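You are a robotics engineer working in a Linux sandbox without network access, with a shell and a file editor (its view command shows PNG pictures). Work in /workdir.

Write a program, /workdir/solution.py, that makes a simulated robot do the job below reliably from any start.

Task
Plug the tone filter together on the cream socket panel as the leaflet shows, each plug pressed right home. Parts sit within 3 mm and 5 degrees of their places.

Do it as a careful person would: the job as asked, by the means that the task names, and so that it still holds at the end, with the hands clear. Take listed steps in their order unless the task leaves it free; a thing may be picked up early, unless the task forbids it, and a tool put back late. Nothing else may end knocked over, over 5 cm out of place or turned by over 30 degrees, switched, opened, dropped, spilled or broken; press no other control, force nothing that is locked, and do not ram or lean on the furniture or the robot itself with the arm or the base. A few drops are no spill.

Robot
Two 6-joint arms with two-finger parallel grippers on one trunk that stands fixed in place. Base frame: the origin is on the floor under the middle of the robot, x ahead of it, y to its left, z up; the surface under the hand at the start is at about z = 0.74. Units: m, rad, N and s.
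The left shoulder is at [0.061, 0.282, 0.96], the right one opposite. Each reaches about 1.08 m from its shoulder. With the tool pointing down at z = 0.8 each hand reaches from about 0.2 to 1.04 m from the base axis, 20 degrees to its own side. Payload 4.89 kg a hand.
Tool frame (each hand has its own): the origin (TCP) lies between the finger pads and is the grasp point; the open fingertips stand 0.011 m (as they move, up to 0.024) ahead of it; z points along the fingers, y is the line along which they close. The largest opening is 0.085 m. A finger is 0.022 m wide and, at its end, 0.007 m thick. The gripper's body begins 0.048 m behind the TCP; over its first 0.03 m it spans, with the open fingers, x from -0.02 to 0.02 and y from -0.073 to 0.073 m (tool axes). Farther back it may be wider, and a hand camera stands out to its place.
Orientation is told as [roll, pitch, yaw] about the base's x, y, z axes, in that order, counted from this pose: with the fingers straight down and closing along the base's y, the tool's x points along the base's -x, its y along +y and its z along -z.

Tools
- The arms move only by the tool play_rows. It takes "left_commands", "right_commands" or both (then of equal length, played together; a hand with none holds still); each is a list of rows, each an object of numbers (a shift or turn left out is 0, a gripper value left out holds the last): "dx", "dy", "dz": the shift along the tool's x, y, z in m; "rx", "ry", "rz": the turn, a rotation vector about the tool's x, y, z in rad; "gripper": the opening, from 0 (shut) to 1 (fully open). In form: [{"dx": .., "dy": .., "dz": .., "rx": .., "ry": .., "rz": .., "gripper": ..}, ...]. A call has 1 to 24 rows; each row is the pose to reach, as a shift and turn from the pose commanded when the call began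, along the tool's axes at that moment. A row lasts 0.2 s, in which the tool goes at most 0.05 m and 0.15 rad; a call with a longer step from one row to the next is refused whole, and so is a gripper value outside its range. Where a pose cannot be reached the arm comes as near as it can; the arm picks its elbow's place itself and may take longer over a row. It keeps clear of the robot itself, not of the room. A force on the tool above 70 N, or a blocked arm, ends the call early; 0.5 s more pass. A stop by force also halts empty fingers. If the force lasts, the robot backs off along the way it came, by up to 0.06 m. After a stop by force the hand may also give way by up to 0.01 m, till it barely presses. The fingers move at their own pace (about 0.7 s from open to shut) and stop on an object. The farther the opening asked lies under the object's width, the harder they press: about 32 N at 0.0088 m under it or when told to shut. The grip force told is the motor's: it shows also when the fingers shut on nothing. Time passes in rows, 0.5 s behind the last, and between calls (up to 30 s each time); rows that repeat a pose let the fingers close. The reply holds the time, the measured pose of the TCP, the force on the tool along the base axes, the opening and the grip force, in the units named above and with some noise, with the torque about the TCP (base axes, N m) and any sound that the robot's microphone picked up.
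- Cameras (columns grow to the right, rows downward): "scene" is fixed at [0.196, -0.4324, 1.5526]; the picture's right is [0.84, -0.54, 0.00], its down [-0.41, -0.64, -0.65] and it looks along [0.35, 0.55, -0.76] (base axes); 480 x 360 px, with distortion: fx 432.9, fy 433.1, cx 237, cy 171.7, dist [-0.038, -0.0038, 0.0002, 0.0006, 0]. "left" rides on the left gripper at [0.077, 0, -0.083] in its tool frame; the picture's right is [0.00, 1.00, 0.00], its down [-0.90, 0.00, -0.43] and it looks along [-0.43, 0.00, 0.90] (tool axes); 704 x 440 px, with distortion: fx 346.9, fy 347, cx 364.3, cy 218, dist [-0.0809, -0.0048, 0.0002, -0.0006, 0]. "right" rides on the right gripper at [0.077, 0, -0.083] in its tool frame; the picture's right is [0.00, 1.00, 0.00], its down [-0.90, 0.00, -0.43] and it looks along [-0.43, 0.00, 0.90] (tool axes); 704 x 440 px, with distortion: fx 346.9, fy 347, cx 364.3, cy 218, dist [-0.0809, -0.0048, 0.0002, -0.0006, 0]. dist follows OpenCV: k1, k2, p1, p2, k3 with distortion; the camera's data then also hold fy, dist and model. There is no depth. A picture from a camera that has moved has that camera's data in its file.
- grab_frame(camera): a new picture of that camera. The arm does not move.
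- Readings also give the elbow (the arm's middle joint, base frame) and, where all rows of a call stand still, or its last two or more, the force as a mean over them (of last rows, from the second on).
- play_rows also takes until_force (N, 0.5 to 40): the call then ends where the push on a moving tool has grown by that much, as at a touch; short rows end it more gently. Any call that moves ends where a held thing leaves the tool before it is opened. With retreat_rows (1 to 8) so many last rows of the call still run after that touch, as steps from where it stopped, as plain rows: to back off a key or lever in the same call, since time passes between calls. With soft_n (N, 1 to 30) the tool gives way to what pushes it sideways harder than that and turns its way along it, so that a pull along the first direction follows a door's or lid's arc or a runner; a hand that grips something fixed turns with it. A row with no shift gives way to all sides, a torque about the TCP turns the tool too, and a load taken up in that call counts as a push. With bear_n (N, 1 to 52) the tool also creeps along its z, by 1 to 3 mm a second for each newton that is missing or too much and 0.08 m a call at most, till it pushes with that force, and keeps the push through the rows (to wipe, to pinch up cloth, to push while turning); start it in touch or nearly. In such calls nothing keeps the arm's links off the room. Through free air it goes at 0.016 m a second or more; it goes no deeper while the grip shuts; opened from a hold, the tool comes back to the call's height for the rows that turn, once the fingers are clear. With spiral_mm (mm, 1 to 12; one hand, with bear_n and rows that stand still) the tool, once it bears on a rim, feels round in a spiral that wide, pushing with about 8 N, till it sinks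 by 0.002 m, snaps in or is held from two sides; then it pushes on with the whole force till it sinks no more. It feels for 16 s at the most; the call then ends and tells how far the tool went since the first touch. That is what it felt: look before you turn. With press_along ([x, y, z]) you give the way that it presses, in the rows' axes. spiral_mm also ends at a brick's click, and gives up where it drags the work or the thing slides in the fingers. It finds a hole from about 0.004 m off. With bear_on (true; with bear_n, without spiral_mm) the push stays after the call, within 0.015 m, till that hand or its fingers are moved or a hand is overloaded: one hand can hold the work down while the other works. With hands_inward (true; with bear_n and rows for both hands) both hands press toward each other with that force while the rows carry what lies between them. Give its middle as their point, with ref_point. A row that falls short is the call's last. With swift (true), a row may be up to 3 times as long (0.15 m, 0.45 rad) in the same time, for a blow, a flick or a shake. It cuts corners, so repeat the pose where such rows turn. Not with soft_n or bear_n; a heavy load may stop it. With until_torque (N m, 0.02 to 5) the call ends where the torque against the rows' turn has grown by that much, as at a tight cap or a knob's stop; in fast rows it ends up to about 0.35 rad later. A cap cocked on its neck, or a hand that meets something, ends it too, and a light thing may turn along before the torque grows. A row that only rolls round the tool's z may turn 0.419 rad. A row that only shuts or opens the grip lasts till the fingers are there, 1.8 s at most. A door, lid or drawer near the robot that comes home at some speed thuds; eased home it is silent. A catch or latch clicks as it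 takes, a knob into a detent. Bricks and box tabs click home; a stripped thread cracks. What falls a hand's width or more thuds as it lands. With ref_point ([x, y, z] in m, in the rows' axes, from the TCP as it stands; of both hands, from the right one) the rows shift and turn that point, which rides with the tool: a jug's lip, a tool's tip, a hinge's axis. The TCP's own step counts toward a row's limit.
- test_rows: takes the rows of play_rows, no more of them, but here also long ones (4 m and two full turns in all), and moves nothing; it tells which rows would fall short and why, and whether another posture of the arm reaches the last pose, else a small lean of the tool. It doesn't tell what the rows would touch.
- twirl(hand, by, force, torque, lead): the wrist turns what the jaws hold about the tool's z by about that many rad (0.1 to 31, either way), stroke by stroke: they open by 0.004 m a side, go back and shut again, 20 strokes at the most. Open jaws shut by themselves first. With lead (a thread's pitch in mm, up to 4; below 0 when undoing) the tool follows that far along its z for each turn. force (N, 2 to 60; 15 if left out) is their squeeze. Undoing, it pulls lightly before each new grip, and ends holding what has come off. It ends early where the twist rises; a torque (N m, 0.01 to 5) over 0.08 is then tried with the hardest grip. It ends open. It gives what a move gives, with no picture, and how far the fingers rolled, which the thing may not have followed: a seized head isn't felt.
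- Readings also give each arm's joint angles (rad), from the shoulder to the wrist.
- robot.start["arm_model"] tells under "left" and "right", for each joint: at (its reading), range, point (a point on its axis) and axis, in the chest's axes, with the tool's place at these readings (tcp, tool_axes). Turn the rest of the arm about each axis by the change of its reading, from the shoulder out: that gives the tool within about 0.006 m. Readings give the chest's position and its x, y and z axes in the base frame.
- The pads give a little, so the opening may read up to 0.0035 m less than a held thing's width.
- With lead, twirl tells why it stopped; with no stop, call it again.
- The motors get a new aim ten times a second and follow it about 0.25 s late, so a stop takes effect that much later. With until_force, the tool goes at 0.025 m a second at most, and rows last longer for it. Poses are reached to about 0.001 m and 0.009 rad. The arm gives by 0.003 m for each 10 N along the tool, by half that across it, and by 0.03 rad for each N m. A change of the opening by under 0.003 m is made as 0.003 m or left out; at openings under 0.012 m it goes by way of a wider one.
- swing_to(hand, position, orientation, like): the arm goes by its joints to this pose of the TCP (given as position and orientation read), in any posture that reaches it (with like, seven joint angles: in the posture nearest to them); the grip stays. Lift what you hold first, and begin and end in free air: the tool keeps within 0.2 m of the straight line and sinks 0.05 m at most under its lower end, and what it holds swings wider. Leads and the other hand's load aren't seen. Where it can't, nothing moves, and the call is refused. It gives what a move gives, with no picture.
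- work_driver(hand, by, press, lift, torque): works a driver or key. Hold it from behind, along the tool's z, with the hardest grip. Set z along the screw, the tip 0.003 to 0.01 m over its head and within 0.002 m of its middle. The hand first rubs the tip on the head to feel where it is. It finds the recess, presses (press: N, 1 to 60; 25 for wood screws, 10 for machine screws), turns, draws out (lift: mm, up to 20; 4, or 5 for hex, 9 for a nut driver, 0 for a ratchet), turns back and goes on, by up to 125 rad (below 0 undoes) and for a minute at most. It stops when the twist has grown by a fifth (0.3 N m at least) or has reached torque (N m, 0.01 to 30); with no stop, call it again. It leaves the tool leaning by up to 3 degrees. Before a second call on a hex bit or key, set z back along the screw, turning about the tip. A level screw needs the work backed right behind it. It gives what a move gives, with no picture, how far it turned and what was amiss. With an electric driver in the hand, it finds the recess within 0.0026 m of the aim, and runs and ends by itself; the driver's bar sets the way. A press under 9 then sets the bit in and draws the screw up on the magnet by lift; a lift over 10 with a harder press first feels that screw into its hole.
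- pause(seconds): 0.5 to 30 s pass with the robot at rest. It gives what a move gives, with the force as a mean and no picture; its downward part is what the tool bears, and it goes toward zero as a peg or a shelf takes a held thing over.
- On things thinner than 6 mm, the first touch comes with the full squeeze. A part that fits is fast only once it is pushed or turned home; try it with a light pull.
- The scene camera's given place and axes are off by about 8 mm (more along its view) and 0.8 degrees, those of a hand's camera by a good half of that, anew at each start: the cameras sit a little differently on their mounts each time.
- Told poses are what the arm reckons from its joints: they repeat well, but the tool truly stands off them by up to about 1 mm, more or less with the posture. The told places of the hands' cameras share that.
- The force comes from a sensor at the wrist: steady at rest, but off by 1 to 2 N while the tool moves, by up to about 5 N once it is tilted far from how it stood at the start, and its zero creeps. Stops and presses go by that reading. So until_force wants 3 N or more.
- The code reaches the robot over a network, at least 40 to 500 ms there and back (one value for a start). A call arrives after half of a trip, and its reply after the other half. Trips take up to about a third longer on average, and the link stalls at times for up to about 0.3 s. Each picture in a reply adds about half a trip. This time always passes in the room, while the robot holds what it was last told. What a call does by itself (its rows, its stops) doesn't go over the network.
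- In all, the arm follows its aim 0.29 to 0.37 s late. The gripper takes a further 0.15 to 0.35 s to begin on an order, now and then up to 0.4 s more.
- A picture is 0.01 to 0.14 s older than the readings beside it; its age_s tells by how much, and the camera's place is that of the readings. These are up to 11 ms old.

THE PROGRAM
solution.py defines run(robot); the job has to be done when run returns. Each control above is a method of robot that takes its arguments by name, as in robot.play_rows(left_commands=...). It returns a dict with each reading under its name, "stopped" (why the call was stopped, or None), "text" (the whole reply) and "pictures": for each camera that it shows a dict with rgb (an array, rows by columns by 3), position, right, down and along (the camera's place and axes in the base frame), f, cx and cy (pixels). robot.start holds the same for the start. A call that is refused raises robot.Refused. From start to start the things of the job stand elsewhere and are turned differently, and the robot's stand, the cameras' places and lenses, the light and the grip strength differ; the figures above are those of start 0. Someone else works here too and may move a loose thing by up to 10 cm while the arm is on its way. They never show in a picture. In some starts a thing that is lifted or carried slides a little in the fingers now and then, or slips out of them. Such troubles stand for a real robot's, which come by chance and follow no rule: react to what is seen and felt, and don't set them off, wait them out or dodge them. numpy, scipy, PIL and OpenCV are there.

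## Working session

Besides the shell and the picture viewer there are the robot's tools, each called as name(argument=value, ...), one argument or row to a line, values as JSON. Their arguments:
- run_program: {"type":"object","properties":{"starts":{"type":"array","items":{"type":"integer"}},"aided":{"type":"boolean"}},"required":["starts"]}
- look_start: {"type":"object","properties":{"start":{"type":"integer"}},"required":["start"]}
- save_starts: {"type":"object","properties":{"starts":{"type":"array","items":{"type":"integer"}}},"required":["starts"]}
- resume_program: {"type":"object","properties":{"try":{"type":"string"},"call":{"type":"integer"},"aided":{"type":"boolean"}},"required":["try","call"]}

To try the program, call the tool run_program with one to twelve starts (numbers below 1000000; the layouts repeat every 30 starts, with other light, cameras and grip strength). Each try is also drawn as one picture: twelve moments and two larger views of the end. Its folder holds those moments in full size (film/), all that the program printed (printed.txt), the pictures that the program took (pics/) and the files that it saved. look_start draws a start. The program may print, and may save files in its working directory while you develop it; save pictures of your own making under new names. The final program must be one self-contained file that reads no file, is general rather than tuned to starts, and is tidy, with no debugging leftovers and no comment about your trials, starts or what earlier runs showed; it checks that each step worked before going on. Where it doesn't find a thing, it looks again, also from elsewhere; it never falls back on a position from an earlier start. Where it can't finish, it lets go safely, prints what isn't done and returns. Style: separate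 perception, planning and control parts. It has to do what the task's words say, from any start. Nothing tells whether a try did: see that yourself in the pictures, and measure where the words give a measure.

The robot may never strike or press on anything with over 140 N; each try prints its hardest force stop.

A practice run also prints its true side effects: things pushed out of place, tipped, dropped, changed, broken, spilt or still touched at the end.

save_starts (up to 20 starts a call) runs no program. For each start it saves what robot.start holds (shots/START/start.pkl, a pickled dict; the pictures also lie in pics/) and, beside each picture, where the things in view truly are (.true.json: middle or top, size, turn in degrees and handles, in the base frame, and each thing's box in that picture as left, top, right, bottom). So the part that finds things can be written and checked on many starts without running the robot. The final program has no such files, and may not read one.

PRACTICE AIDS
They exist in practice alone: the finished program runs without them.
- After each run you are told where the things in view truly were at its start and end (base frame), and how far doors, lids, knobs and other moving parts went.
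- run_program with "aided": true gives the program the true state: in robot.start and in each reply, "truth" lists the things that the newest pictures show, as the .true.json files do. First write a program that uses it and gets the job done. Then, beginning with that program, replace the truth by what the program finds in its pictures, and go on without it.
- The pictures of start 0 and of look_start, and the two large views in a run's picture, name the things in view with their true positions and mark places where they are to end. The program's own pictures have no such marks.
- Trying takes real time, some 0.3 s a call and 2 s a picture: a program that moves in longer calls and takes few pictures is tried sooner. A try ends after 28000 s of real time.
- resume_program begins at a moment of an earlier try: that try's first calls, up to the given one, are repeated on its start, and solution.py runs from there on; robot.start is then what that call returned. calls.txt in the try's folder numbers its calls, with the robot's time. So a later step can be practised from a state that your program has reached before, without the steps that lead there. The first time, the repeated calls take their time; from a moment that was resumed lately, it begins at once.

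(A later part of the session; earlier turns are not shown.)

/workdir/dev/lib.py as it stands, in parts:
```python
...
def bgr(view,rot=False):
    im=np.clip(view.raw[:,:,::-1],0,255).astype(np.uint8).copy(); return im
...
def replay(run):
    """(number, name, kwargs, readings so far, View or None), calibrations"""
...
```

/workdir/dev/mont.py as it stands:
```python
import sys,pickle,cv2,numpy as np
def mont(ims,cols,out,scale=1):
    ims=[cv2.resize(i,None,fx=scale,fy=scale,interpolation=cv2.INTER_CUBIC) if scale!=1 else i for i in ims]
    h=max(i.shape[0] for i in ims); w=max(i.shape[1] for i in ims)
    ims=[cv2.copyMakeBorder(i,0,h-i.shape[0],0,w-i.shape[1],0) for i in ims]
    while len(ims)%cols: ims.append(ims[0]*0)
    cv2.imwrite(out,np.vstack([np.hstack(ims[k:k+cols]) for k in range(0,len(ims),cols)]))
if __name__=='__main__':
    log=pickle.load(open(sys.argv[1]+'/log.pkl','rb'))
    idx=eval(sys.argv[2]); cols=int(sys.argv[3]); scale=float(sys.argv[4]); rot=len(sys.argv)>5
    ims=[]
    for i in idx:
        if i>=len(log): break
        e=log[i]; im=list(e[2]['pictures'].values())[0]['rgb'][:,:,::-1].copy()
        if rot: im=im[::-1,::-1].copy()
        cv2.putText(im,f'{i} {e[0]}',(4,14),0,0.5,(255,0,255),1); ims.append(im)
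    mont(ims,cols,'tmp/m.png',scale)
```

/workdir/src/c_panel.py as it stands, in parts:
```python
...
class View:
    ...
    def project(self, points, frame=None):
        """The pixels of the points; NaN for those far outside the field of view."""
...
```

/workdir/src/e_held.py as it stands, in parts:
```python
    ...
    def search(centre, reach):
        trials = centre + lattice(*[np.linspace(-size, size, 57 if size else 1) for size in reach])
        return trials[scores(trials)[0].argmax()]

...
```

```bash
cd /workdir; ls runs/011_start15; for r in 15 4 5 6 7 8 9 10 13 21 23 28; do echo "--- $r: $(tail -1 runs/011_start$r/trace.txt)"; grep -E '!!|leant|spiral|PRESS|REFUSED|thud' runs/011_start$r/trace.txt | cut -c1-220; done; cat runs/011_start15/printed.txt | cut -c1-300
```

```text
calls.pkl
calls.txt
film
film.png
pics
printed.txt
solution.py
trace.txt
--- 15: calls 297 cpu 37
   #259 t541 left {'bear_n': 26.0, 'spiral_mm': 4} F [0.1, 0.3, 2.7] w 0.0161 the left tool went since the first touch: [-0.0006, 0.0005, -0.0152] | heard: snap | stopped in row 2 (left hand): it sank and bears again, or
--- 4: calls 358 cpu 142
   #186 t354 right {'bear_n': 26.0, 'spiral_mm': 4} F [-0.4, -0.4, 2.3] w 0.016 the right tool went since the first touch: [-0.0002, -0.0001, -0.0114] | heard: snap | stopped in row 2 (right hand): it sank and bears agai
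  !! #257 pick: the left hand did not close on the plug
  !! #291 pick: the left hand did not close on the plug
--- 5: calls 252 cpu 36
   #217 t435 right {'bear_n': 26.0, 'spiral_mm': 4} F [-0.4, 0.6, 3.3] w 0.016 the right tool went since the first touch: [-0.0006, -0.0008, -0.015] | heard: snap | stopped in row 2 (right hand): it sank and bears again,
--- 6: calls 265 cpu 39
   #71 t130 right {'bear_n': 26.0, 'spiral_mm': 4} F [-0.2, -0.2, 3.0] w 0.016 the right tool went since the first touch: [0.0001, -0.0006, -0.0151] | heard: snap | stopped in row 2 (right hand): it sank and bears again,
--- 7: calls 315 cpu 37
  !! #74 sight_seat: the sockets are not to be seen
   #127 t247 left {'bear_n': 26.0, 'spiral_mm': 4} F [0.0, -0.2, 2.6] w 0.0159 the left tool went since the first touch: [0.0001, 0.0003, -0.0112] | heard: snap | stopped in row 2 (left hand): it sank and bears again, or
--- 8: calls 343 cpu 76
--- 9: calls 300 cpu 51
   #94 t206 right {'bear_n': 26.0, 'spiral_mm': 4} F [-0.2, -0.9, 3.6] w 0.0159 the right tool went since the first touch: [0.0002, -0.0001, -0.0114] | heard: snap | stopped in row 2 (right hand): it sank and bears again
--- 10: calls 361 cpu 69
   #182 t360 right {'bear_n': 26.0, 'spiral_mm': 4} F [-1.0, -0.4, 1.9] w 0.0161 the right tool went since the first touch: [-0.0007, -0.0005, -0.015] | heard: snap | stopped in row 2 (right hand): it sank and bears agai
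  PRESS_HOME ok
  !! #226 pick: the yellow plug is not where it was
--- 13: calls 333 cpu 58
  !! #67 hand_over: the plug slipped out of the left hand
   #115 t256 right {'bear_n': 26.0, 'spiral_mm': 4} F [-0.2, -0.7, 2.0] w 0.0161 the right tool went since the first touch: [0.0005, -0.0007, -0.0148] | heard: snap | stopped in row 2 (right hand): it sank and bears agai
   #142 t317 left {'bear_n': 26.0, 'spiral_mm': 4} F [-0.8, 0.7, 2.3] w 0.0161 the left tool went since the first touch: [-0.0006, 0.0005, -0.0149] | heard: snap | stopped in row 2 (left hand): it sank and bears again, o
--- 21: calls 279 cpu 37
   #155 t297 left {'bear_n': 26.0, 'spiral_mm': 4} F [-0.1, -1.1, -6.0] w 0.016 the left tool went since the first touch: [-0.0027, 0.0051, -0.0042] | heard: snap | stopped in row 2 (left hand): it sank and bears again, 
  PRESS_HOME ok
--- 23: calls 324 cpu 83
   #160 t392 right {'bear_n': 26.0, 'spiral_mm': 4} F [0.7, 0.1, 2.4] w 0.016 the right tool went since the first touch: [-0.0003, -0.0002, -0.0147] | heard: snap | stopped in row 2 (right hand): it sank and bears again,
--- 28: calls 329 cpu 57
   #205 t426 left {'bear_n': 26.0, 'spiral_mm': 4} F [0.9, 0.5, 2.1] w 0.016 the left tool went since the first touch: [-0.0005, 0.0005, -0.0149] | heard: snap | stopped in row 2 (left hand): it sank and bears again, or 
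  !! #276 pick: the left hand did not close on the plug
All plugs are pressed home.
```

View /workdir/runs/011_start21/film.png

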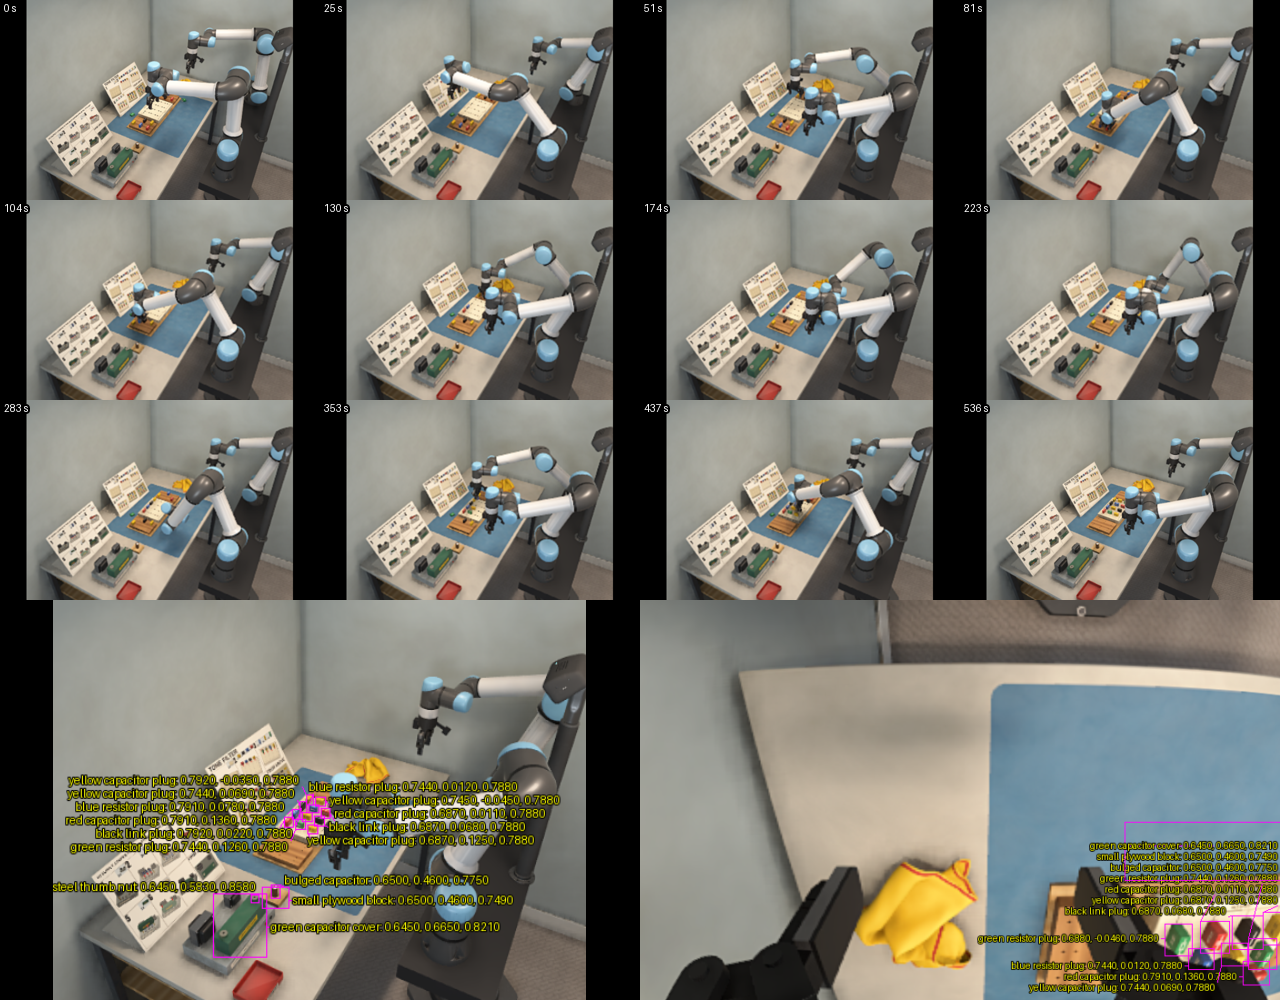

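```bash
cd /workdir; grep -B8 -A12 '#155' runs/011_start21/trace.txt | cut -c1-420; echo; for r in 15 4 5 6 7 9 10 13 23 28; do echo "-- $r"; grep -B4 spiral_mm runs/011_start$r/trace.txt | grep -E ' at |hold|until' | cut -c1-100; done
```

```text
  #135 pick right green [-140.3, -253.7, -33.1] z[0.64, 0.76, 0.07] f0.80 hold [-4.0, 0.0, 17.5] pins [-1.0, -0.0, -0.07] w [34.0, 50.0] m1.04 sl [0.87, 0.03, 0.04]
   #138 t257 right {'until_force': 7.0} F [0.4, -0.5, -0.4] w 0.0505 
  #144 hold right [-3.9, -0.2, 18.3] [-1.0, -0.0, -0.07]
   #146 t274 left {'until_force': 7.0} F [-0.9, -0.2, -1.0] w 0.0308 
  #152 hold left [0.7, -0.8, 14.8] [0.0, 0.0, 1.0]
  panel [0.3, 0.1] 0.03
   #154 t290 left {'until_force': 12.0} F [-0.8, -1.3, 0.6] w 0.016 stopped in row 10 (left hand): touch
     at [-0.4, -0.2, -12.8]
   #155 t297 left {'bear_n': 26.0, 'spiral_mm': 4} F [-0.1, -1.1, -6.0] w 0.016 the left tool went since the first touch: [-0.0027, 0.0051, -0.0042] | heard: snap | stopped in row 2 (left hand): it sank and bears again, or is held from two sides; the commanded pose is now the measured one
     at [2.1, 4.8, -8.9]
   #157 t302 left {'until_force': 26.0} F [-2.9, -0.4, 1.9] w 0.016 stopped in row 11 (left hand): touch
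     at [2.1, 4.5, -8.3]
   #161 t310 left {'until_force': 26.0} F [-1.1, -1.0, 3.4] w 0.0 stopped in row 20 (left hand): touch
  PRESS_HOME ok
== seat 5 yellow #162
  #162 pick left yellow [62.0, 234.0, 0.0] z[0.0, 0.0, -1.0] f0.88 hold [0.0, 0.0, 15.5] pins [0.0, 0.0, 1.0] w [16.0, 31.0] m0.00 sl [-1.57, 0.0, -0.0]
   #165 t318 left {'until_force': 7.0} F [-0.5, -0.9, 0.7] w 0.0308 
  #169 hold left [3.5, -0.3, 15.5] [0.0, 0.0, 1.0]
  #171 hold left [3.6, -0.4, 15.7] [0.0, 0.0, 1.0]
  panel [-1.9, 4.4] 0.16
   #173 t331 left {'until_force': 12.0} F [0.5, -0.3, -0.8] w 0.016 stopped in row 15 (left hand): touch

-- 15
  #256 hold left [0.4, 0.7, 15.8] [0.0, 0.0, 1.0]
   #258 t537 left {'until_force': 12.0} F [-0.4, 0.1, -0.4] w 0.0161 stopped in row 8 (left hand): t
     at [-0.1, -0.2, -16.6]
-- 4
  #183 hold right [-0.9, -0.4, 15.8] [0.0, 0.0, 1.0]
   #185 t350 right {'until_force': 12.0} F [-0.1, -0.4, -0.3] w 0.016 stopped in row 9 (right hand):
     at [-0.5, 0.0, -15.1]
-- 5
  #214 hold right [0.1, -0.4, 14.8] [0.0, 0.0, 1.0]
   #216 t430 right {'until_force': 12.0} F [-0.3, 0.4, 0.9] w 0.016 stopped in row 8 (right hand): t
     at [-0.2, 0.3, -15.9]
-- 6
  #68 hold right [2.3, -0.5, 15.0] [0.0, 0.0, 1.0]
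   #70 t126 right {'until_force': 12.0} F [0.0, 0.1, 0.3] w 0.016 stopped in row 7 (right hand): tou
     at [0.4, -0.3, -16.8]
-- 7
  #124 hold left [1.8, 0.3, 14.6] [0.0, 0.0, 1.0]
   #126 t243 left {'until_force': 12.0} F [-1.2, 0.0, 1.5] w 0.0159 stopped in row 9 (left hand): to
     at [-0.1, 0.8, -14.9]
-- 9
  #91 hold right [0.2, 0.1, 15.3] [0.0, 0.0, 1.0]
   #93 t202 right {'until_force': 12.0} F [-0.3, -0.3, -0.4] w 0.0159 stopped in row 9 (right hand):
     at [0.2, -0.2, -14.7]
-- 10
  #179 hold right [1.5, -0.9, 14.0] [0.0, 0.0, 1.0]
   #181 t356 right {'until_force': 12.0} F [-0.4, -0.5, -0.1] w 0.0161 stopped in row 8 (right hand)
     at [0.5, 0.1, -17.5]
-- 13
  #112 hold right [-0.1, -0.1, 15.1] [0.0, 0.0, 1.0]
   #114 t252 right {'until_force': 12.0} F [0.0, -0.3, 0.4] w 0.0161 stopped in row 9 (right hand): 
     at [-0.4, 0.2, -15.6]
  #139 hold left [0.9, -0.8, 15.3] [0.0, 0.0, 1.0]
   #141 t312 left {'until_force': 12.0} F [-0.7, 0.9, 0.9] w 0.0161 stopped in row 9 (left hand): to
     at [0.0, 0.2, -16.1]
-- 23
  #157 hold right [0.1, -0.4, 14.6] [0.0, 0.0, 1.0]
   #159 t389 right {'until_force': 12.0} F [-0.6, -0.2, 1.6] w 0.016 stopped in row 9 (right hand): 
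     at [-0.2, 0.1, -16.4]
-- 28
  #202 hold left [-0.6, -0.2, 14.1] [0.0, 0.0, 1.0]
   #204 t422 left {'until_force': 12.0} F [-0.5, 0.1, 1.1] w 0.016 stopped in row 9 (left hand): tou
     at [-0.3, -0.6, -15.9]
```

```bash
cd /workdir; python3 - <<'E'
import re,glob,numpy as np
v=[]
for f in sorted(glob.glob('runs/011_*/trace.txt')):
    L=open(f).read().split('\n')
    for i,l in enumerate(L):
        if "'until_force': 12.0" in l:
            m=re.search(r'at \[(.*)\]',L[i+1]); 
            a=[float(x) for x in m.group(1).split(',')]
            F=re.search(r'F \[(.*?)\]',l).group(1)
            v.append((a[2],f[9:16],F,'snap' in l, 'spiral' in L[i+2]))
v.sort()
print(len(v)); print([ (round(a[0],1)) for a in v])
for a in v[:22]: print(a)
E
```

```text
144
[-17.5, -16.8, -16.6, -16.4, -16.1, -15.9, -15.9, -15.6, -15.1, -14.9, -14.7, -12.8, -10.6, -7.8, -6.6, -6.2, -6.2, -6.1, -6.0, -6.0, -5.9, -5.9, -5.9, -5.9, -5.9, -5.9, -5.8, -5.8, -5.8, -5.8, -5.7, -5.7, -5.7, -5.6, -5.6, -5.6, -5.6, -5.6, -5.6, -5.5, -5.5, -5.5, -5.5, -5.4, -5.4, -5.3, -5.3, -5.3, -5.3, -5.3, -5.3, -5.3, -5.3, -5.2, -5.2, -5.2, -5.2, -5.2, -5.2, -5.2, -5.2, -5.2, -5.1, -5.1, -5.1, -5.1, -5.1, -5.1, -5.0, -5.0, -5.0, -5.0, -5.0, -5.0, -5.0, -5.0, -5.0, -5.0, -5.0, -4.9, -4.9, -4.9, -4.9, -4.9, -4.9, -4.9, -4.9, -4.9, -4.8, -4.8, -4.8, -4.8, -4.8, -4.8, -4.8, -4.8, -4.8, -4.7, -4.7, -4.7, -4.7, -4.7, -4.7, -4.6, -4.6, -4.6, -4.6, -4.5, -4.5, -4.5, -4.5, -4.5, -4.5, -4.5, -4.5, -4.5, -4.5, -4.4, -4.4, -4.4, -4.4, -4.3, -4.3, -4.3, -4.3, -4.3, -4.3, -4.2, -4.2, -4.2, -4.1, -4.1, -4.1, -4.1, -4.0, -4.0, -4.0, -4.0, -3.9, -3.8, -3.7, -3.5, -3.4, -2.7]
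(-17.5, 'start10', '-0.4, -0.5, -0.1', False, True)
(-16.8, 'start6/', '0.0, 0.1, 0.3', False, True)
(-16.6, 'start15', '-0.4, 0.1, -0.4', False, True)
(-16.4, 'start23', '-0.6, -0.2, 1.6', False, True)
(-16.1, 'start13', '-0.7, 0.9, 0.9', False, True)
(-15.9, 'start28', '-0.5, 0.1, 1.1', False, True)
(-15.9, 'start5/', '-0.3, 0.4, 0.9', False, True)
(-15.6, 'start13', '0.0, -0.3, 0.4', False, True)
(-15.1, 'start4/', '-0.1, -0.4, -0.3', False, True)
(-14.9, 'start7/', '-1.2, 0.0, 1.5', False, True)
(-14.7, 'start9/', '-0.3, -0.3, -0.4', False, True)
(-12.8, 'start21', '-0.8, -1.3, 0.6', False, True)
(-10.6, 'start6/', '-0.9, 0.0, -1.7', False, False)
(-7.8, 'start21', '-0.8, -0.8, 0.7', False, False)
(-6.6, 'start6/', '0.4, -0.2, -0.5', False, False)
(-6.2, 'start7/', '-0.5, 0.3, 0.2', False, False)
(-6.2, 'start8/', '0.3, 0.1, -0.3', False, False)
(-6.1, 'start9/', '0.7, -0.3, 0.6', False, False)
(-6.0, 'start10', '0.4, -0.8, -1.1', False, False)
(-6.0, 'start6/', '0.0, -0.4, -0.1', False, False)
(-5.9, 'start23', '0.3, -0.2, 0.7', False, False)
(-5.9, 'start4/', '-0.4, 0.7, -0.6', False, False)
```

```bash
cd /workdir; echo 4; sed -n '/== seat 11/,$p' runs/011_start4/trace.txt | grep -v -E 'panel|hold (left|right)|  at ' | cut -c1-260 | head -40; echo 28;  sed -n '/== seat 11/,$p' runs/011_start28/trace.txt | grep -v -E 'panel|  at ' | cut -c1-260 | head -20
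```

```text
4
== seat 11 green #244
  #251 found green [123.1, 162.9, -29.3] z[-0.1, 0.98, 0.16] f0.72
  #251 pick left green [123.1, 162.9, -29.3] z[-0.1, 0.98, 0.16] f0.72 hold [2.0, -8.0, 15.1] pins [-0.0, 1.0, -0.0] w [42.0, 58.0] m0.93 sl [0.1, 0.16, 0.02]
   #254 t513 left {'until_force': 7.0} F [1.0, 0.6, 0.3] w 0.0581 
  !! #257 pick: the left hand did not close on the plug
  #269 found green [120.0, 170.9, -27.8] z[-0.13, 0.99, 0.07] f0.82
  #278 found 
  #285 found green [120.5, 171.1, -29.0] z[-0.12, 0.98, 0.16] f0.74
  #285 pick left green [120.5, 171.1, -29.0] z[-0.12, 0.98, 0.16] f0.74 hold [2.0, -8.0, 16.6] pins [-0.0, 1.0, -0.0] w [42.0, 58.0] m0.90 sl [0.12, 0.16, 0.02]
   #288 t599 left {'until_force': 7.0} F [0.5, 0.2, 0.5] w 0.0581 
  !! #291 pick: the left hand did not close on the plug
  #303 found green [117.8, 179.6, -27.5] z[-0.11, 0.99, 0.04] f0.80
  #312 found 
  #319 found green [118.2, 179.8, -28.5] z[-0.15, 0.98, 0.13] f0.72
  #319 pick left green [118.2, 179.8, -28.5] z[-0.15, 0.98, 0.13] f0.72 hold [2.0, -8.0, 15.1] pins [-0.0, 1.0, -0.0] w [42.0, 58.0] m0.82 sl [0.15, 0.13, 0.02]
   #322 t684 left {'until_force': 7.0} F [1.2, 0.7, 0.2] w 0.0581 
   #326 t695 left {'until_force': 4.0} F [1.2, -0.1, 0.7] w 0.0429 stopped in row 13 (left hand): touch
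  #334 found green [-198.9, 0.3, -33.4] z[0.01, 0.98, 0.17] f0.76
  #334 pick left green [-198.9, 0.3, -33.4] z[0.01, 0.98, 0.17] f0.76 hold [-2.0, 0.0, 19.0] pins [0.98, -0.0, -0.18] w [34.0, 50.0] m1.04 sl [-1.56, -0.0, 0.11]
   #337 t717 left {'until_force': 7.0} F [0.4, 0.1, -0.1] w 0.0505 
   #344 t730 right {'until_force': 7.0} F [0.8, 1.8, 0.6] w 0.0312 
   #352 t747 right {'until_force': 12.0} F [1.7, 0.3, -0.3] w 0.016 stopped in row 13 (right hand): touch
   #353 t750 right {'until_force': 26.0} F [0.6, -0.1, -0.9] w 0.016 heard: snap | stopped in row 11 (right hand): touch
calls 358 cpu 142
28
== seat 11 green #248
  #254 found green [-121.5, -247.8, -28.3] z[0.03, -0.98, -0.18] f0.70
  #254 pick right green [-121.5, -247.8, -28.3] z[0.03, -0.98, -0.18] f0.70 hold [6.0, 8.0, 18.1] pins [0.0, -1.0, -0.0] w [42.0, 58.0] m0.87 sl [0.03, 0.18, 0.01]
   #257 t535 right {'until_force': 7.0} F [-0.7, -0.4, -0.4] w 0.0583 
   #261 t544 right {'until_force': 4.0} F [0.3, -0.3, -0.1] w 0.0428 stopped in row 11 (right hand): touch
  #270 found green [-195.7, -2.4, -33.9] z[0.01, -1.0, -0.01] f0.77
  #270 pick left green [-195.7, -2.4, -33.9] z[0.01, -1.0, -0.01] f0.77 hold [2.0, 0.0, 19.0] pins [-1.0, 0.0, 0.01] w [34.0, 50.0] m1.10 sl [-1.56, -0.0, 0.05]
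   #273 t572 left {'until_force': 7.0} F [0.3, 0.2, 1.1] w 0.05 
  !! #276 pick: the left hand did not close on the plug
  #288 found green [-200.4, 88.8, -33.3] z[0.05, -0.99, -0.11] f0.82
  #297 found 
  #304 found green [-201.1, 88.9, -34.0] z[-0.0, -0.99, 0.14] f0.78
  #304 pick left green [-201.1, 88.9, -34.0] z[-0.0, -0.99, 0.14] f0.78 hold [2.0, 0.0, 19.0] pins [0.99, -0.0, -0.14] w [34.0, 50.0] m1.10 sl [1.57, 0.0, 0.0]
   #307 t636 left {'until_force': 7.0} F [0.3, 0.4, 0.2] w 0.05 
  #313 hold left [2.4, 0.6, 18.3] [0.99, -0.0, -0.14]
   #315 t655 right {'until_force': 7.0} F [-1.4, 0.8, -2.6] w 0.0311 
  #321 hold right [-0.3, -0.7, 14.4] [0.0, 0.0, 1.0]
   #323 t673 right {'until_force': 12.0} F [0.1, -0.2, 0.6] w 0.016 stopped in row 14 (right hand): touch
   #324 t676 right {'until_force': 26.0} F [-1.1, -0.4, 0.8] w 0.016 heard: snap | stopped in row 12 (right hand): touch
calls 329 cpu 57
```

```bash
cd /workdir; echo 7; sed -n '/== seat 0/,/== seat 1 /p' runs/011_start7/trace.txt | cut -c1-260; echo 10; sed -n '/#179/,/== seat 9/p' runs/011_start10/trace.txt | cut -c1-240 | grep -v 'until_force.: 7' | head -50; cat dev/lib.py
```

```text
7
== seat 0 red #42
  #49 found red [-138.9, 233.0, -33.6] z[0.82, -0.56, -0.06] f0.81
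  #49 pick left red [-138.9, 233.0, -33.6] z[0.82, -0.56, -0.06] f0.81 hold [-2.0, -0.0, 19.0] pins [-1.0, -0.0, 0.06] w [34.0, 50.0] m1.08 sl [-0.6, 0.08, -0.05]
   #52 t95 left {'until_force': 7.0} F [-0.2, -0.3, -0.3] w 0.0503 
  #58 hold left [-0.6, -0.9, 19.9] [-1.0, -0.0, 0.06]
   #60 t112 right {'until_force': 7.0} F [-0.9, 0.0, 2.2] w 0.0311 
  #66 hold right [2.3, -0.4, 21.6] [0.0, 0.0, 1.0]
  #68 hold right [2.3, -0.2, 21.2] [0.0, 0.0, 1.0]
  panel [-0.4, -0.0] 0.02
  #72 hold right [1.3, -0.6, 25.7] [0.0, 0.0, 1.0]
  #74 hold right [0.9, -0.4, 25.9] [0.0, 0.0, 1.0]
  !! #74 sight_seat: the sockets are not to be seen
   #77 t148 right {'until_force': 4.0} F [-0.3, 0.2, 1.6] w 0.0159 stopped in row 10 (right hand): touch
  panel [0.3, -0.1] -0.05
  #90 found yellow [62.0, 234.0, 0.0] z[0.0, 0.0, -1.0] f0.96; yellow [-62.0, 172.0, 0.0] z[0.0, 0.0, -1.0] f0.88; green [62.0, 172.0, 0.0] z[0.0, 0.0, -1.0] f0.95; blue [0.0, 234.0, 0.0] z[0.0, 0.0, -1.0] f0.92; black [0.0, 172.0, 0.0] z[0.0, 0.0, -1.0] f0.80
  #99 found red [-200.6, -35.2, -33.3] z[-0.04, 1.0, 0.0] f0.84; red [-62.1, -172.0, 0.0] z[0.0, 0.0, -1.0] f0.95; yellow [62.0, -234.0, 0.0] z[0.0, 0.0, -1.0] f0.98; yellow [62.0, -171.6, 0.0] z[0.0, 0.0, -1.0] f0.91; green [-22.3, -321.6, -33.7] z[-0.89, -0.
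  #105 found red [-199.3, -35.4, -33.6] z[-0.01, 0.99, 0.12] f0.82
  #105 pick right red [-199.3, -35.4, -33.6] z[-0.01, 0.99, 0.12] f0.82 hold [2.0, 0.0, 19.0] pins [0.99, -0.0, -0.12] w [34.0, 50.0] m1.11 sl [-1.56, 0.0, -0.02]
   #108 t205 right {'until_force': 7.0} F [-0.6, 0.1, 0.3] w 0.05 
  #114 hold right [2.9, -0.1, 18.1] [0.99, -0.0, -0.12]
   #116 t223 left {'until_force': 7.0} F [-0.6, 2.7, 0.9] w 0.0307 
  #122 hold left [1.6, 0.5, 15.1] [0.0, 0.0, 1.0]
  #124 hold left [1.8, 0.3, 14.6] [0.0, 0.0, 1.0]
  panel [0.2, -0.1] 0.04
   #126 t243 left {'until_force': 12.0} F [-1.2, 0.0, 1.5] w 0.0159 stopped in row 9 (left hand): touch
     at [-0.1, 0.8, -14.9]
   #127 t247 left {'bear_n': 26.0, 'spiral_mm': 4} F [0.0, -0.2, 2.6] w 0.0159 the left tool went since the first touch: [0.0001, 0.0003, -0.0112] | heard: snap | stopped in row 2 (left hand): it sank and bears again, or is held from two sides; the commanded p
     at [0.2, 0.2, -0.2]
   #129 t251 left {'until_force': 26.0} F [0.3, 0.2, 0.8] w 0.0159 stopped in row 8 (left hand): touch
     at [0.2, 0.3, -0.1]
== seat 1 blue #131
10
  #179 hold right [1.5, -0.9, 14.0] [0.0, 0.0, 1.0]
  panel [-0.0, -0.2] 0.07
   #181 t356 right {'until_force': 12.0} F [-0.4, -0.5, -0.1] w 0.0161 stopped in row 8 (right hand): touch
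     at [0.5, 0.1, -17.5]
   #182 t360 right {'bear_n': 26.0, 'spiral_mm': 4} F [-1.0, -0.4, 1.9] w 0.0161 the right tool went since the first touch: [-0.0007, -0.0005, -0.015] | heard: snap | stopped in row 2 (right hand): it sank and bears again, or is held from t
     at [1.2, -0.2, -2.8]
   #184 t364 right {'until_force': 26.0} F [-0.2, -0.8, -0.5] w 0.0161 stopped in row 9 (right hand): touch
     at [1.2, -0.2, -2.8]
   #188 t373 right {'until_force': 26.0} F [-0.7, -1.1, 1.5] w 0.0 stopped in row 19 (right hand): touch
  PRESS_HOME ok
== seat 7 yellow #189
  #189 pick right yellow [61.9, -172.0, 0.0] z[0.0, 0.0, -1.0] f0.87 hold [0.0, 0.0, 15.5] pins [0.0, 0.0, 1.0] w [16.0, 31.0] m0.00 sl [1.57, 0.0, -0.0]
  #196 hold right [-0.6, -0.4, 15.1] [0.0, 0.0, 1.0]
  panel [-0.4, 0.1] 0.08
   #198 t393 right {'until_force': 12.0} F [-0.1, -0.3, 0.6] w 0.0161 stopped in row 14 (right hand): touch
     at [-0.1, 0.2, -4.7]
   #199 t396 right {'until_force': 26.0} F [0.3, -0.6, -0.1] w 0.0161 heard: snap | stopped in row 11 (right hand): touch
     at [-0.2, 0.1, -0.2]
== seat 8 yellow #203
  #209 found yellow [48.3, -292.3, -33.0] z[-0.99, 0.15, -0.03] f0.70
  #209 pick right yellow [48.3, -292.3, -33.0] z[-0.99, 0.15, -0.03] f0.70 hold [-2.0, -8.0, 16.6] pins [0.0, 1.0, 0.0] w [42.0, 58.0] m0.88 sl [1.42, -0.0, -0.03]
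   #216 t432 right {'until_force': 4.0} F [1.2, -0.9, 1.1] w 0.0425 stopped in row 12 (right hand): touch
  #224 found yellow [-200.5, -0.8, -35.7] z[-0.01, 0.99, -0.14] f0.69
  #224 pick right yellow [-200.5, -0.8, -35.7] z[-0.01, 0.99, -0.14] f0.69 hold [2.0, 0.0, 20.5] pins [0.99, 0.0, 0.14] w [34.0, 50.0] m0.99 sl [-1.56, 0.0, -0.05]
  !! #226 pick: the yellow plug is not where it was
  panel [1.0, -0.2] -0.23
  #240 found red [-137.2, 249.5, -33.5] z[-0.82, 0.57, 0.04] f0.87; black [0.5, 172.0, 0.0] z[0.0, 0.0, -1.0] f0.81
  #249 found yellow [-159.8, -79.3, -35.9] z[-0.07, 0.99, 0.11] f0.68; green [-80.9, -290.5, -32.7] z[0.96, 0.26, -0.06] f0.82
  #255 found yellow [-159.3, -79.2, -33.9] z[-0.06, 1.0, 0.06] f0.68
  #255 pick right yellow [-159.3, -79.2, -33.9] z[-0.06, 1.0, 0.06] f0.68 hold [2.0, 0.0, 19.0] pins [1.0, 0.0, -0.06] w [34.0, 50.0] m1.01 sl [-1.51, -0.01, 0.1]
  #264 hold right [3.9, 1.1, 18.6] [1.0, 0.0, -0.06]
  #272 hold left [-1.1, -0.0, 15.4] [0.0, 0.0, 1.0]
  panel [0.8, 0.3] 0.0
   #274 t540 left {'until_force': 12.0} F [-0.5, 0.0, 0.6] w 0.0161 stopped in row 14 (left hand): touch
     at [-0.6, -0.1, -4.1]
   #275 t543 left {'until_force': 26.0} F [-0.5, -0.2, 0.3] w 0.0161 heard: snap | stopped in row 10 (left hand): touch
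     at [-0.8, -0.0, 0.4]
== seat 9 black #277
import glob,pickle,time,sys,os
for f in sorted(glob.glob('/workdir/src/[a-z]_*.py')): exec(compile(open(f).read(),f,'exec'))
np.set_printoptions(precision=4,suppress=True,linewidth=170)
sys.path.insert(0,'/workdir/dev')
from mont import mont
RUNS=[2,12,14,15,22,24]
def load(k): return pickle.load(open('/workdir/runs/008_start%d/log.pkl'%k,'rb'))
def true_panel(k):
    import json
    return PAN[k%30]
def true_plug(t):
    """plug frame from a truth record (yaw/tilt only approximately for leaning plugs)"""
    return np.array(t['centre'])
def bgr(view,rot=False):
    im=np.clip(view.raw[:,:,::-1],0,255).astype(np.uint8).copy(); return im
def calibrated(k,verbose=False):
    log=load(k); cal={s:Calibration(pose(place=[0.65,0,0.783])) for s in SIDES}
    V=[(tag,side,View(r['pictures'][side],told_pose(rep,side),rep[side+'_gripper_width'],cal[side]),r) for tag,side,r,rep in log]
    for s in SIDES:
        vs=[v for tag,sd,v,r in V if tag in('cal','lookout') and sd==s]
        cal[s].world=cal[s].world@find_panel_outline(vs[0],scales=np.arange(0.88,1.125,0.02))
        S=[]
        for v in vs:
            S.append((v,find_sockets(v,pose()))); e=calibrate(cal[s],S)
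        S=[(v,find_sockets(v,pose(),reach=0.002)) for v in vs]; e=calibrate(cal[s],S); off=cal[s].offset; P=cal[s].world
        balance_colours(cal[s],vs)
        if verbose: print(k,s,[len(x[1]) for x in S],'off',(off[:3,3]*1000).round(1),np.degrees(turn_vector(off[:3,:3])).round(2),'panel',P[:3,3],round(np.degrees(np.arctan2(P[1,0],P[0,0])),2),round(e,2),cal[s].balance)
    return cal
def cached(k):
    fn='/workdir/tmp/cal%d.pkl'%k
    if not os.path.exists(fn): pickle.dump({s:(c.world,c.offset,c.balance) for s,c in calibrated(k,True).items()},open(fn,'wb'))
    cal={s:Calibration(*v) for s,v in pickle.load(open(fn,'rb')).items()}
    return [(tag,side,View(r['pictures'][side],told_pose(rep,side),rep[side+'_gripper_width'],cal[side]),r) for tag,side,r,rep in load(k)],cal
def truth_plugs(r,W):
    return [(t['name'].split()[0],apply(inverse(W),t['centre']),t['yaw'],t['tilt']) for t in r['truth'] if 'plug' in t['name'] and 'board' not in t['name']]
def compare(p,T):
    c=apply(p.frame,[0,0,0.008]); same=[t for t in T if t[0]==p.colour]
    if not same: return 'FALSE %s %s fit %.2f'%(p.colour,(c*1000).round(),p.fit)
    t=min(same,key=lambda t:np.linalg.norm(t[1]-c)); d=(c-t[1])*1000
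    if np.linalg.norm(d)>25: return 'FALSE %s %s fit %.2f'%(p.colour,(c*1000).round(),p.fit)
    z=p.frame[:3,2]; tilt=np.degrees(np.arccos(-z[2])); yaw=np.degrees(np.arctan2(z[1],z[0]))-90
    return '%s %-6s at %s d %s fit %.2f tilt %.0f/%d dyaw %.0f roll %.0f'%('BAD' if np.linalg.norm(d)>4 or abs(tilt-t[3])>15 else '   ',p.colour,(t[1]*1000).round(),d.round(1),p.fit,tilt,t[3],(yaw-t[2]+180)%360-180 if 0<t[3]<180 else 0,np.degrees(np.arcsin(abs(p.frame[2,0]))))
def draw_plug(im,v,frame,col=(255,0,255)):
    for b in moved(PLUG_BOXES,frame):
        c=v.project(b.corners())
        if not np.isfinite(c).all(): continue
        for i in range(8):
            for j in (1,2,4):
                if i&j==0: cv2.line(im,tuple((c[i]*16).astype(int)),tuple((c[i|j]*16).astype(int)),col,1,cv2.LINE_AA,4)
def calls(run):
    out=[]
    with open('/workdir/runs/%s/calls.pkl'%run,'rb') as f:
        while True:
            try: out.append(pickle.load(f))
            except EOFError: return out
def replay(run):
    """(number, name, kwargs, readings so far, View or None), calibrations"""
    C=calls(run); cal={a[1]:Calibration(*a[2:]) for n,a,_ in C if n=='note' and a[0]=='cal'}
    rd={}; out=[]; n=-1
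    for name,kw,r in C:
        if name=='note': continue
        n+=1; v=None
        if name=='grab_frame':
            s=kw['camera']; v=View(r['pictures'][s],told_pose(rd,s),rd[s+'_gripper_width'],cal.get(s)); v.side=s
        else: rd={**rd,**r}
        out.append((n,name,kw,rd,v))
    return out,cal
def hold_set():
    for fn in sorted(glob.glob('/workdir/tmp/holds/*.pkl')):
        for run,n,colour,pic,tool,op,c,h,truth,side in pickle.load(open(fn,'rb')):
            yield run,n,colour,View(pic,tool,op,Calibration(*c)),h,truth,side
Sc=Scene
```

```bash
cd /workdir; cat > tmp/v1.py <<'E'
exec(open('dev/lib.py').read())
R,cal=replay('011_start4')
for n,name,kw,rd,v in R[252:260]+R[286:293]+R[320:326]: print(n,name,rd['left_gripper_width'],rd.get('left_gripper_force'),rd['left_ft_force'])
ims=[]
for n in (247,249,251,253,287,321):
    v=R[n][4]
    if v is None: print('no',n); continue
    im=bgr(v); c=v.project(np.array([[0.123,0.167,-0.029]]))[0].astype(int)
    x0=np.clip(c[0]-100,0,504); y0=np.clip(c[1]-90,0,260)
    ims.append(cv2.resize(im[y0:y0+180,x0:x0+200],None,fx=2,fy=2))
R,cal=replay('011_start7')
for n in (58,66,68,72,74):
    v=R[n][4]; im=bgr(v); ims.append(cv2.resize(im[140:440,200:533],(400,360)))
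ims+= [np.zeros_like(ims[0])]*(12-len(ims))
cv2.imwrite('tmp/a.png',np.vstack([np.hstack(ims[i:i+4]) for i in (0,4,8)]))
E
python3 tmp/v1.py
```

```text
252 play_rows 0.0581 0.1 [0.8, 0.6, 0.4]
253 grab_frame 0.0581 0.1 [0.8, 0.6, 0.4]
254 play_rows 0.0581 0.2 [1.0, 0.6, 0.3]
255 play_rows 0.0277 28.1 [1.6, 0.1, 3.6]
256 pause 0.0277 27.7 [1.6, 0.2, 3.6]
257 play_rows 0.0581 0.0 [1.3, 0.4, -0.7]
258 play_rows 0.0581 0.1 [1.5, 1.0, -0.2]
259 play_rows 0.0581 0.0 [0.3, 0.2, -0.4]
286 play_rows 0.0581 0.0 [1.1, 0.6, 0.0]
287 grab_frame 0.0581 0.0 [1.1, 0.6, 0.0]
288 play_rows 0.0581 0.1 [0.5, 0.2, 0.5]
289 play_rows 0.0277 27.3 [0.6, 1.1, 3.1]
290 pause 0.0277 27.2 [0.7, 1.1, 3.1]
291 play_rows 0.0581 0.0 [0.0, 0.6, 0.5]
292 play_rows 0.0581 0.1 [0.8, 0.8, -0.6]
320 play_rows 0.0581 0.2 [0.5, 0.2, -0.4]
321 grab_frame 0.0581 0.2 [0.5, 0.2, -0.4]
322 play_rows 0.0581 0.0 [1.2, 0.7, 0.2]
323 play_rows 0.0429 27.8 [0.9, 0.5, 0.4]
324 play_rows 0.0429 27.8 [1.2, 1.0, -0.9]
325 play_rows 0.0429 28.2 [1.4, 0.1, 0.6]
```

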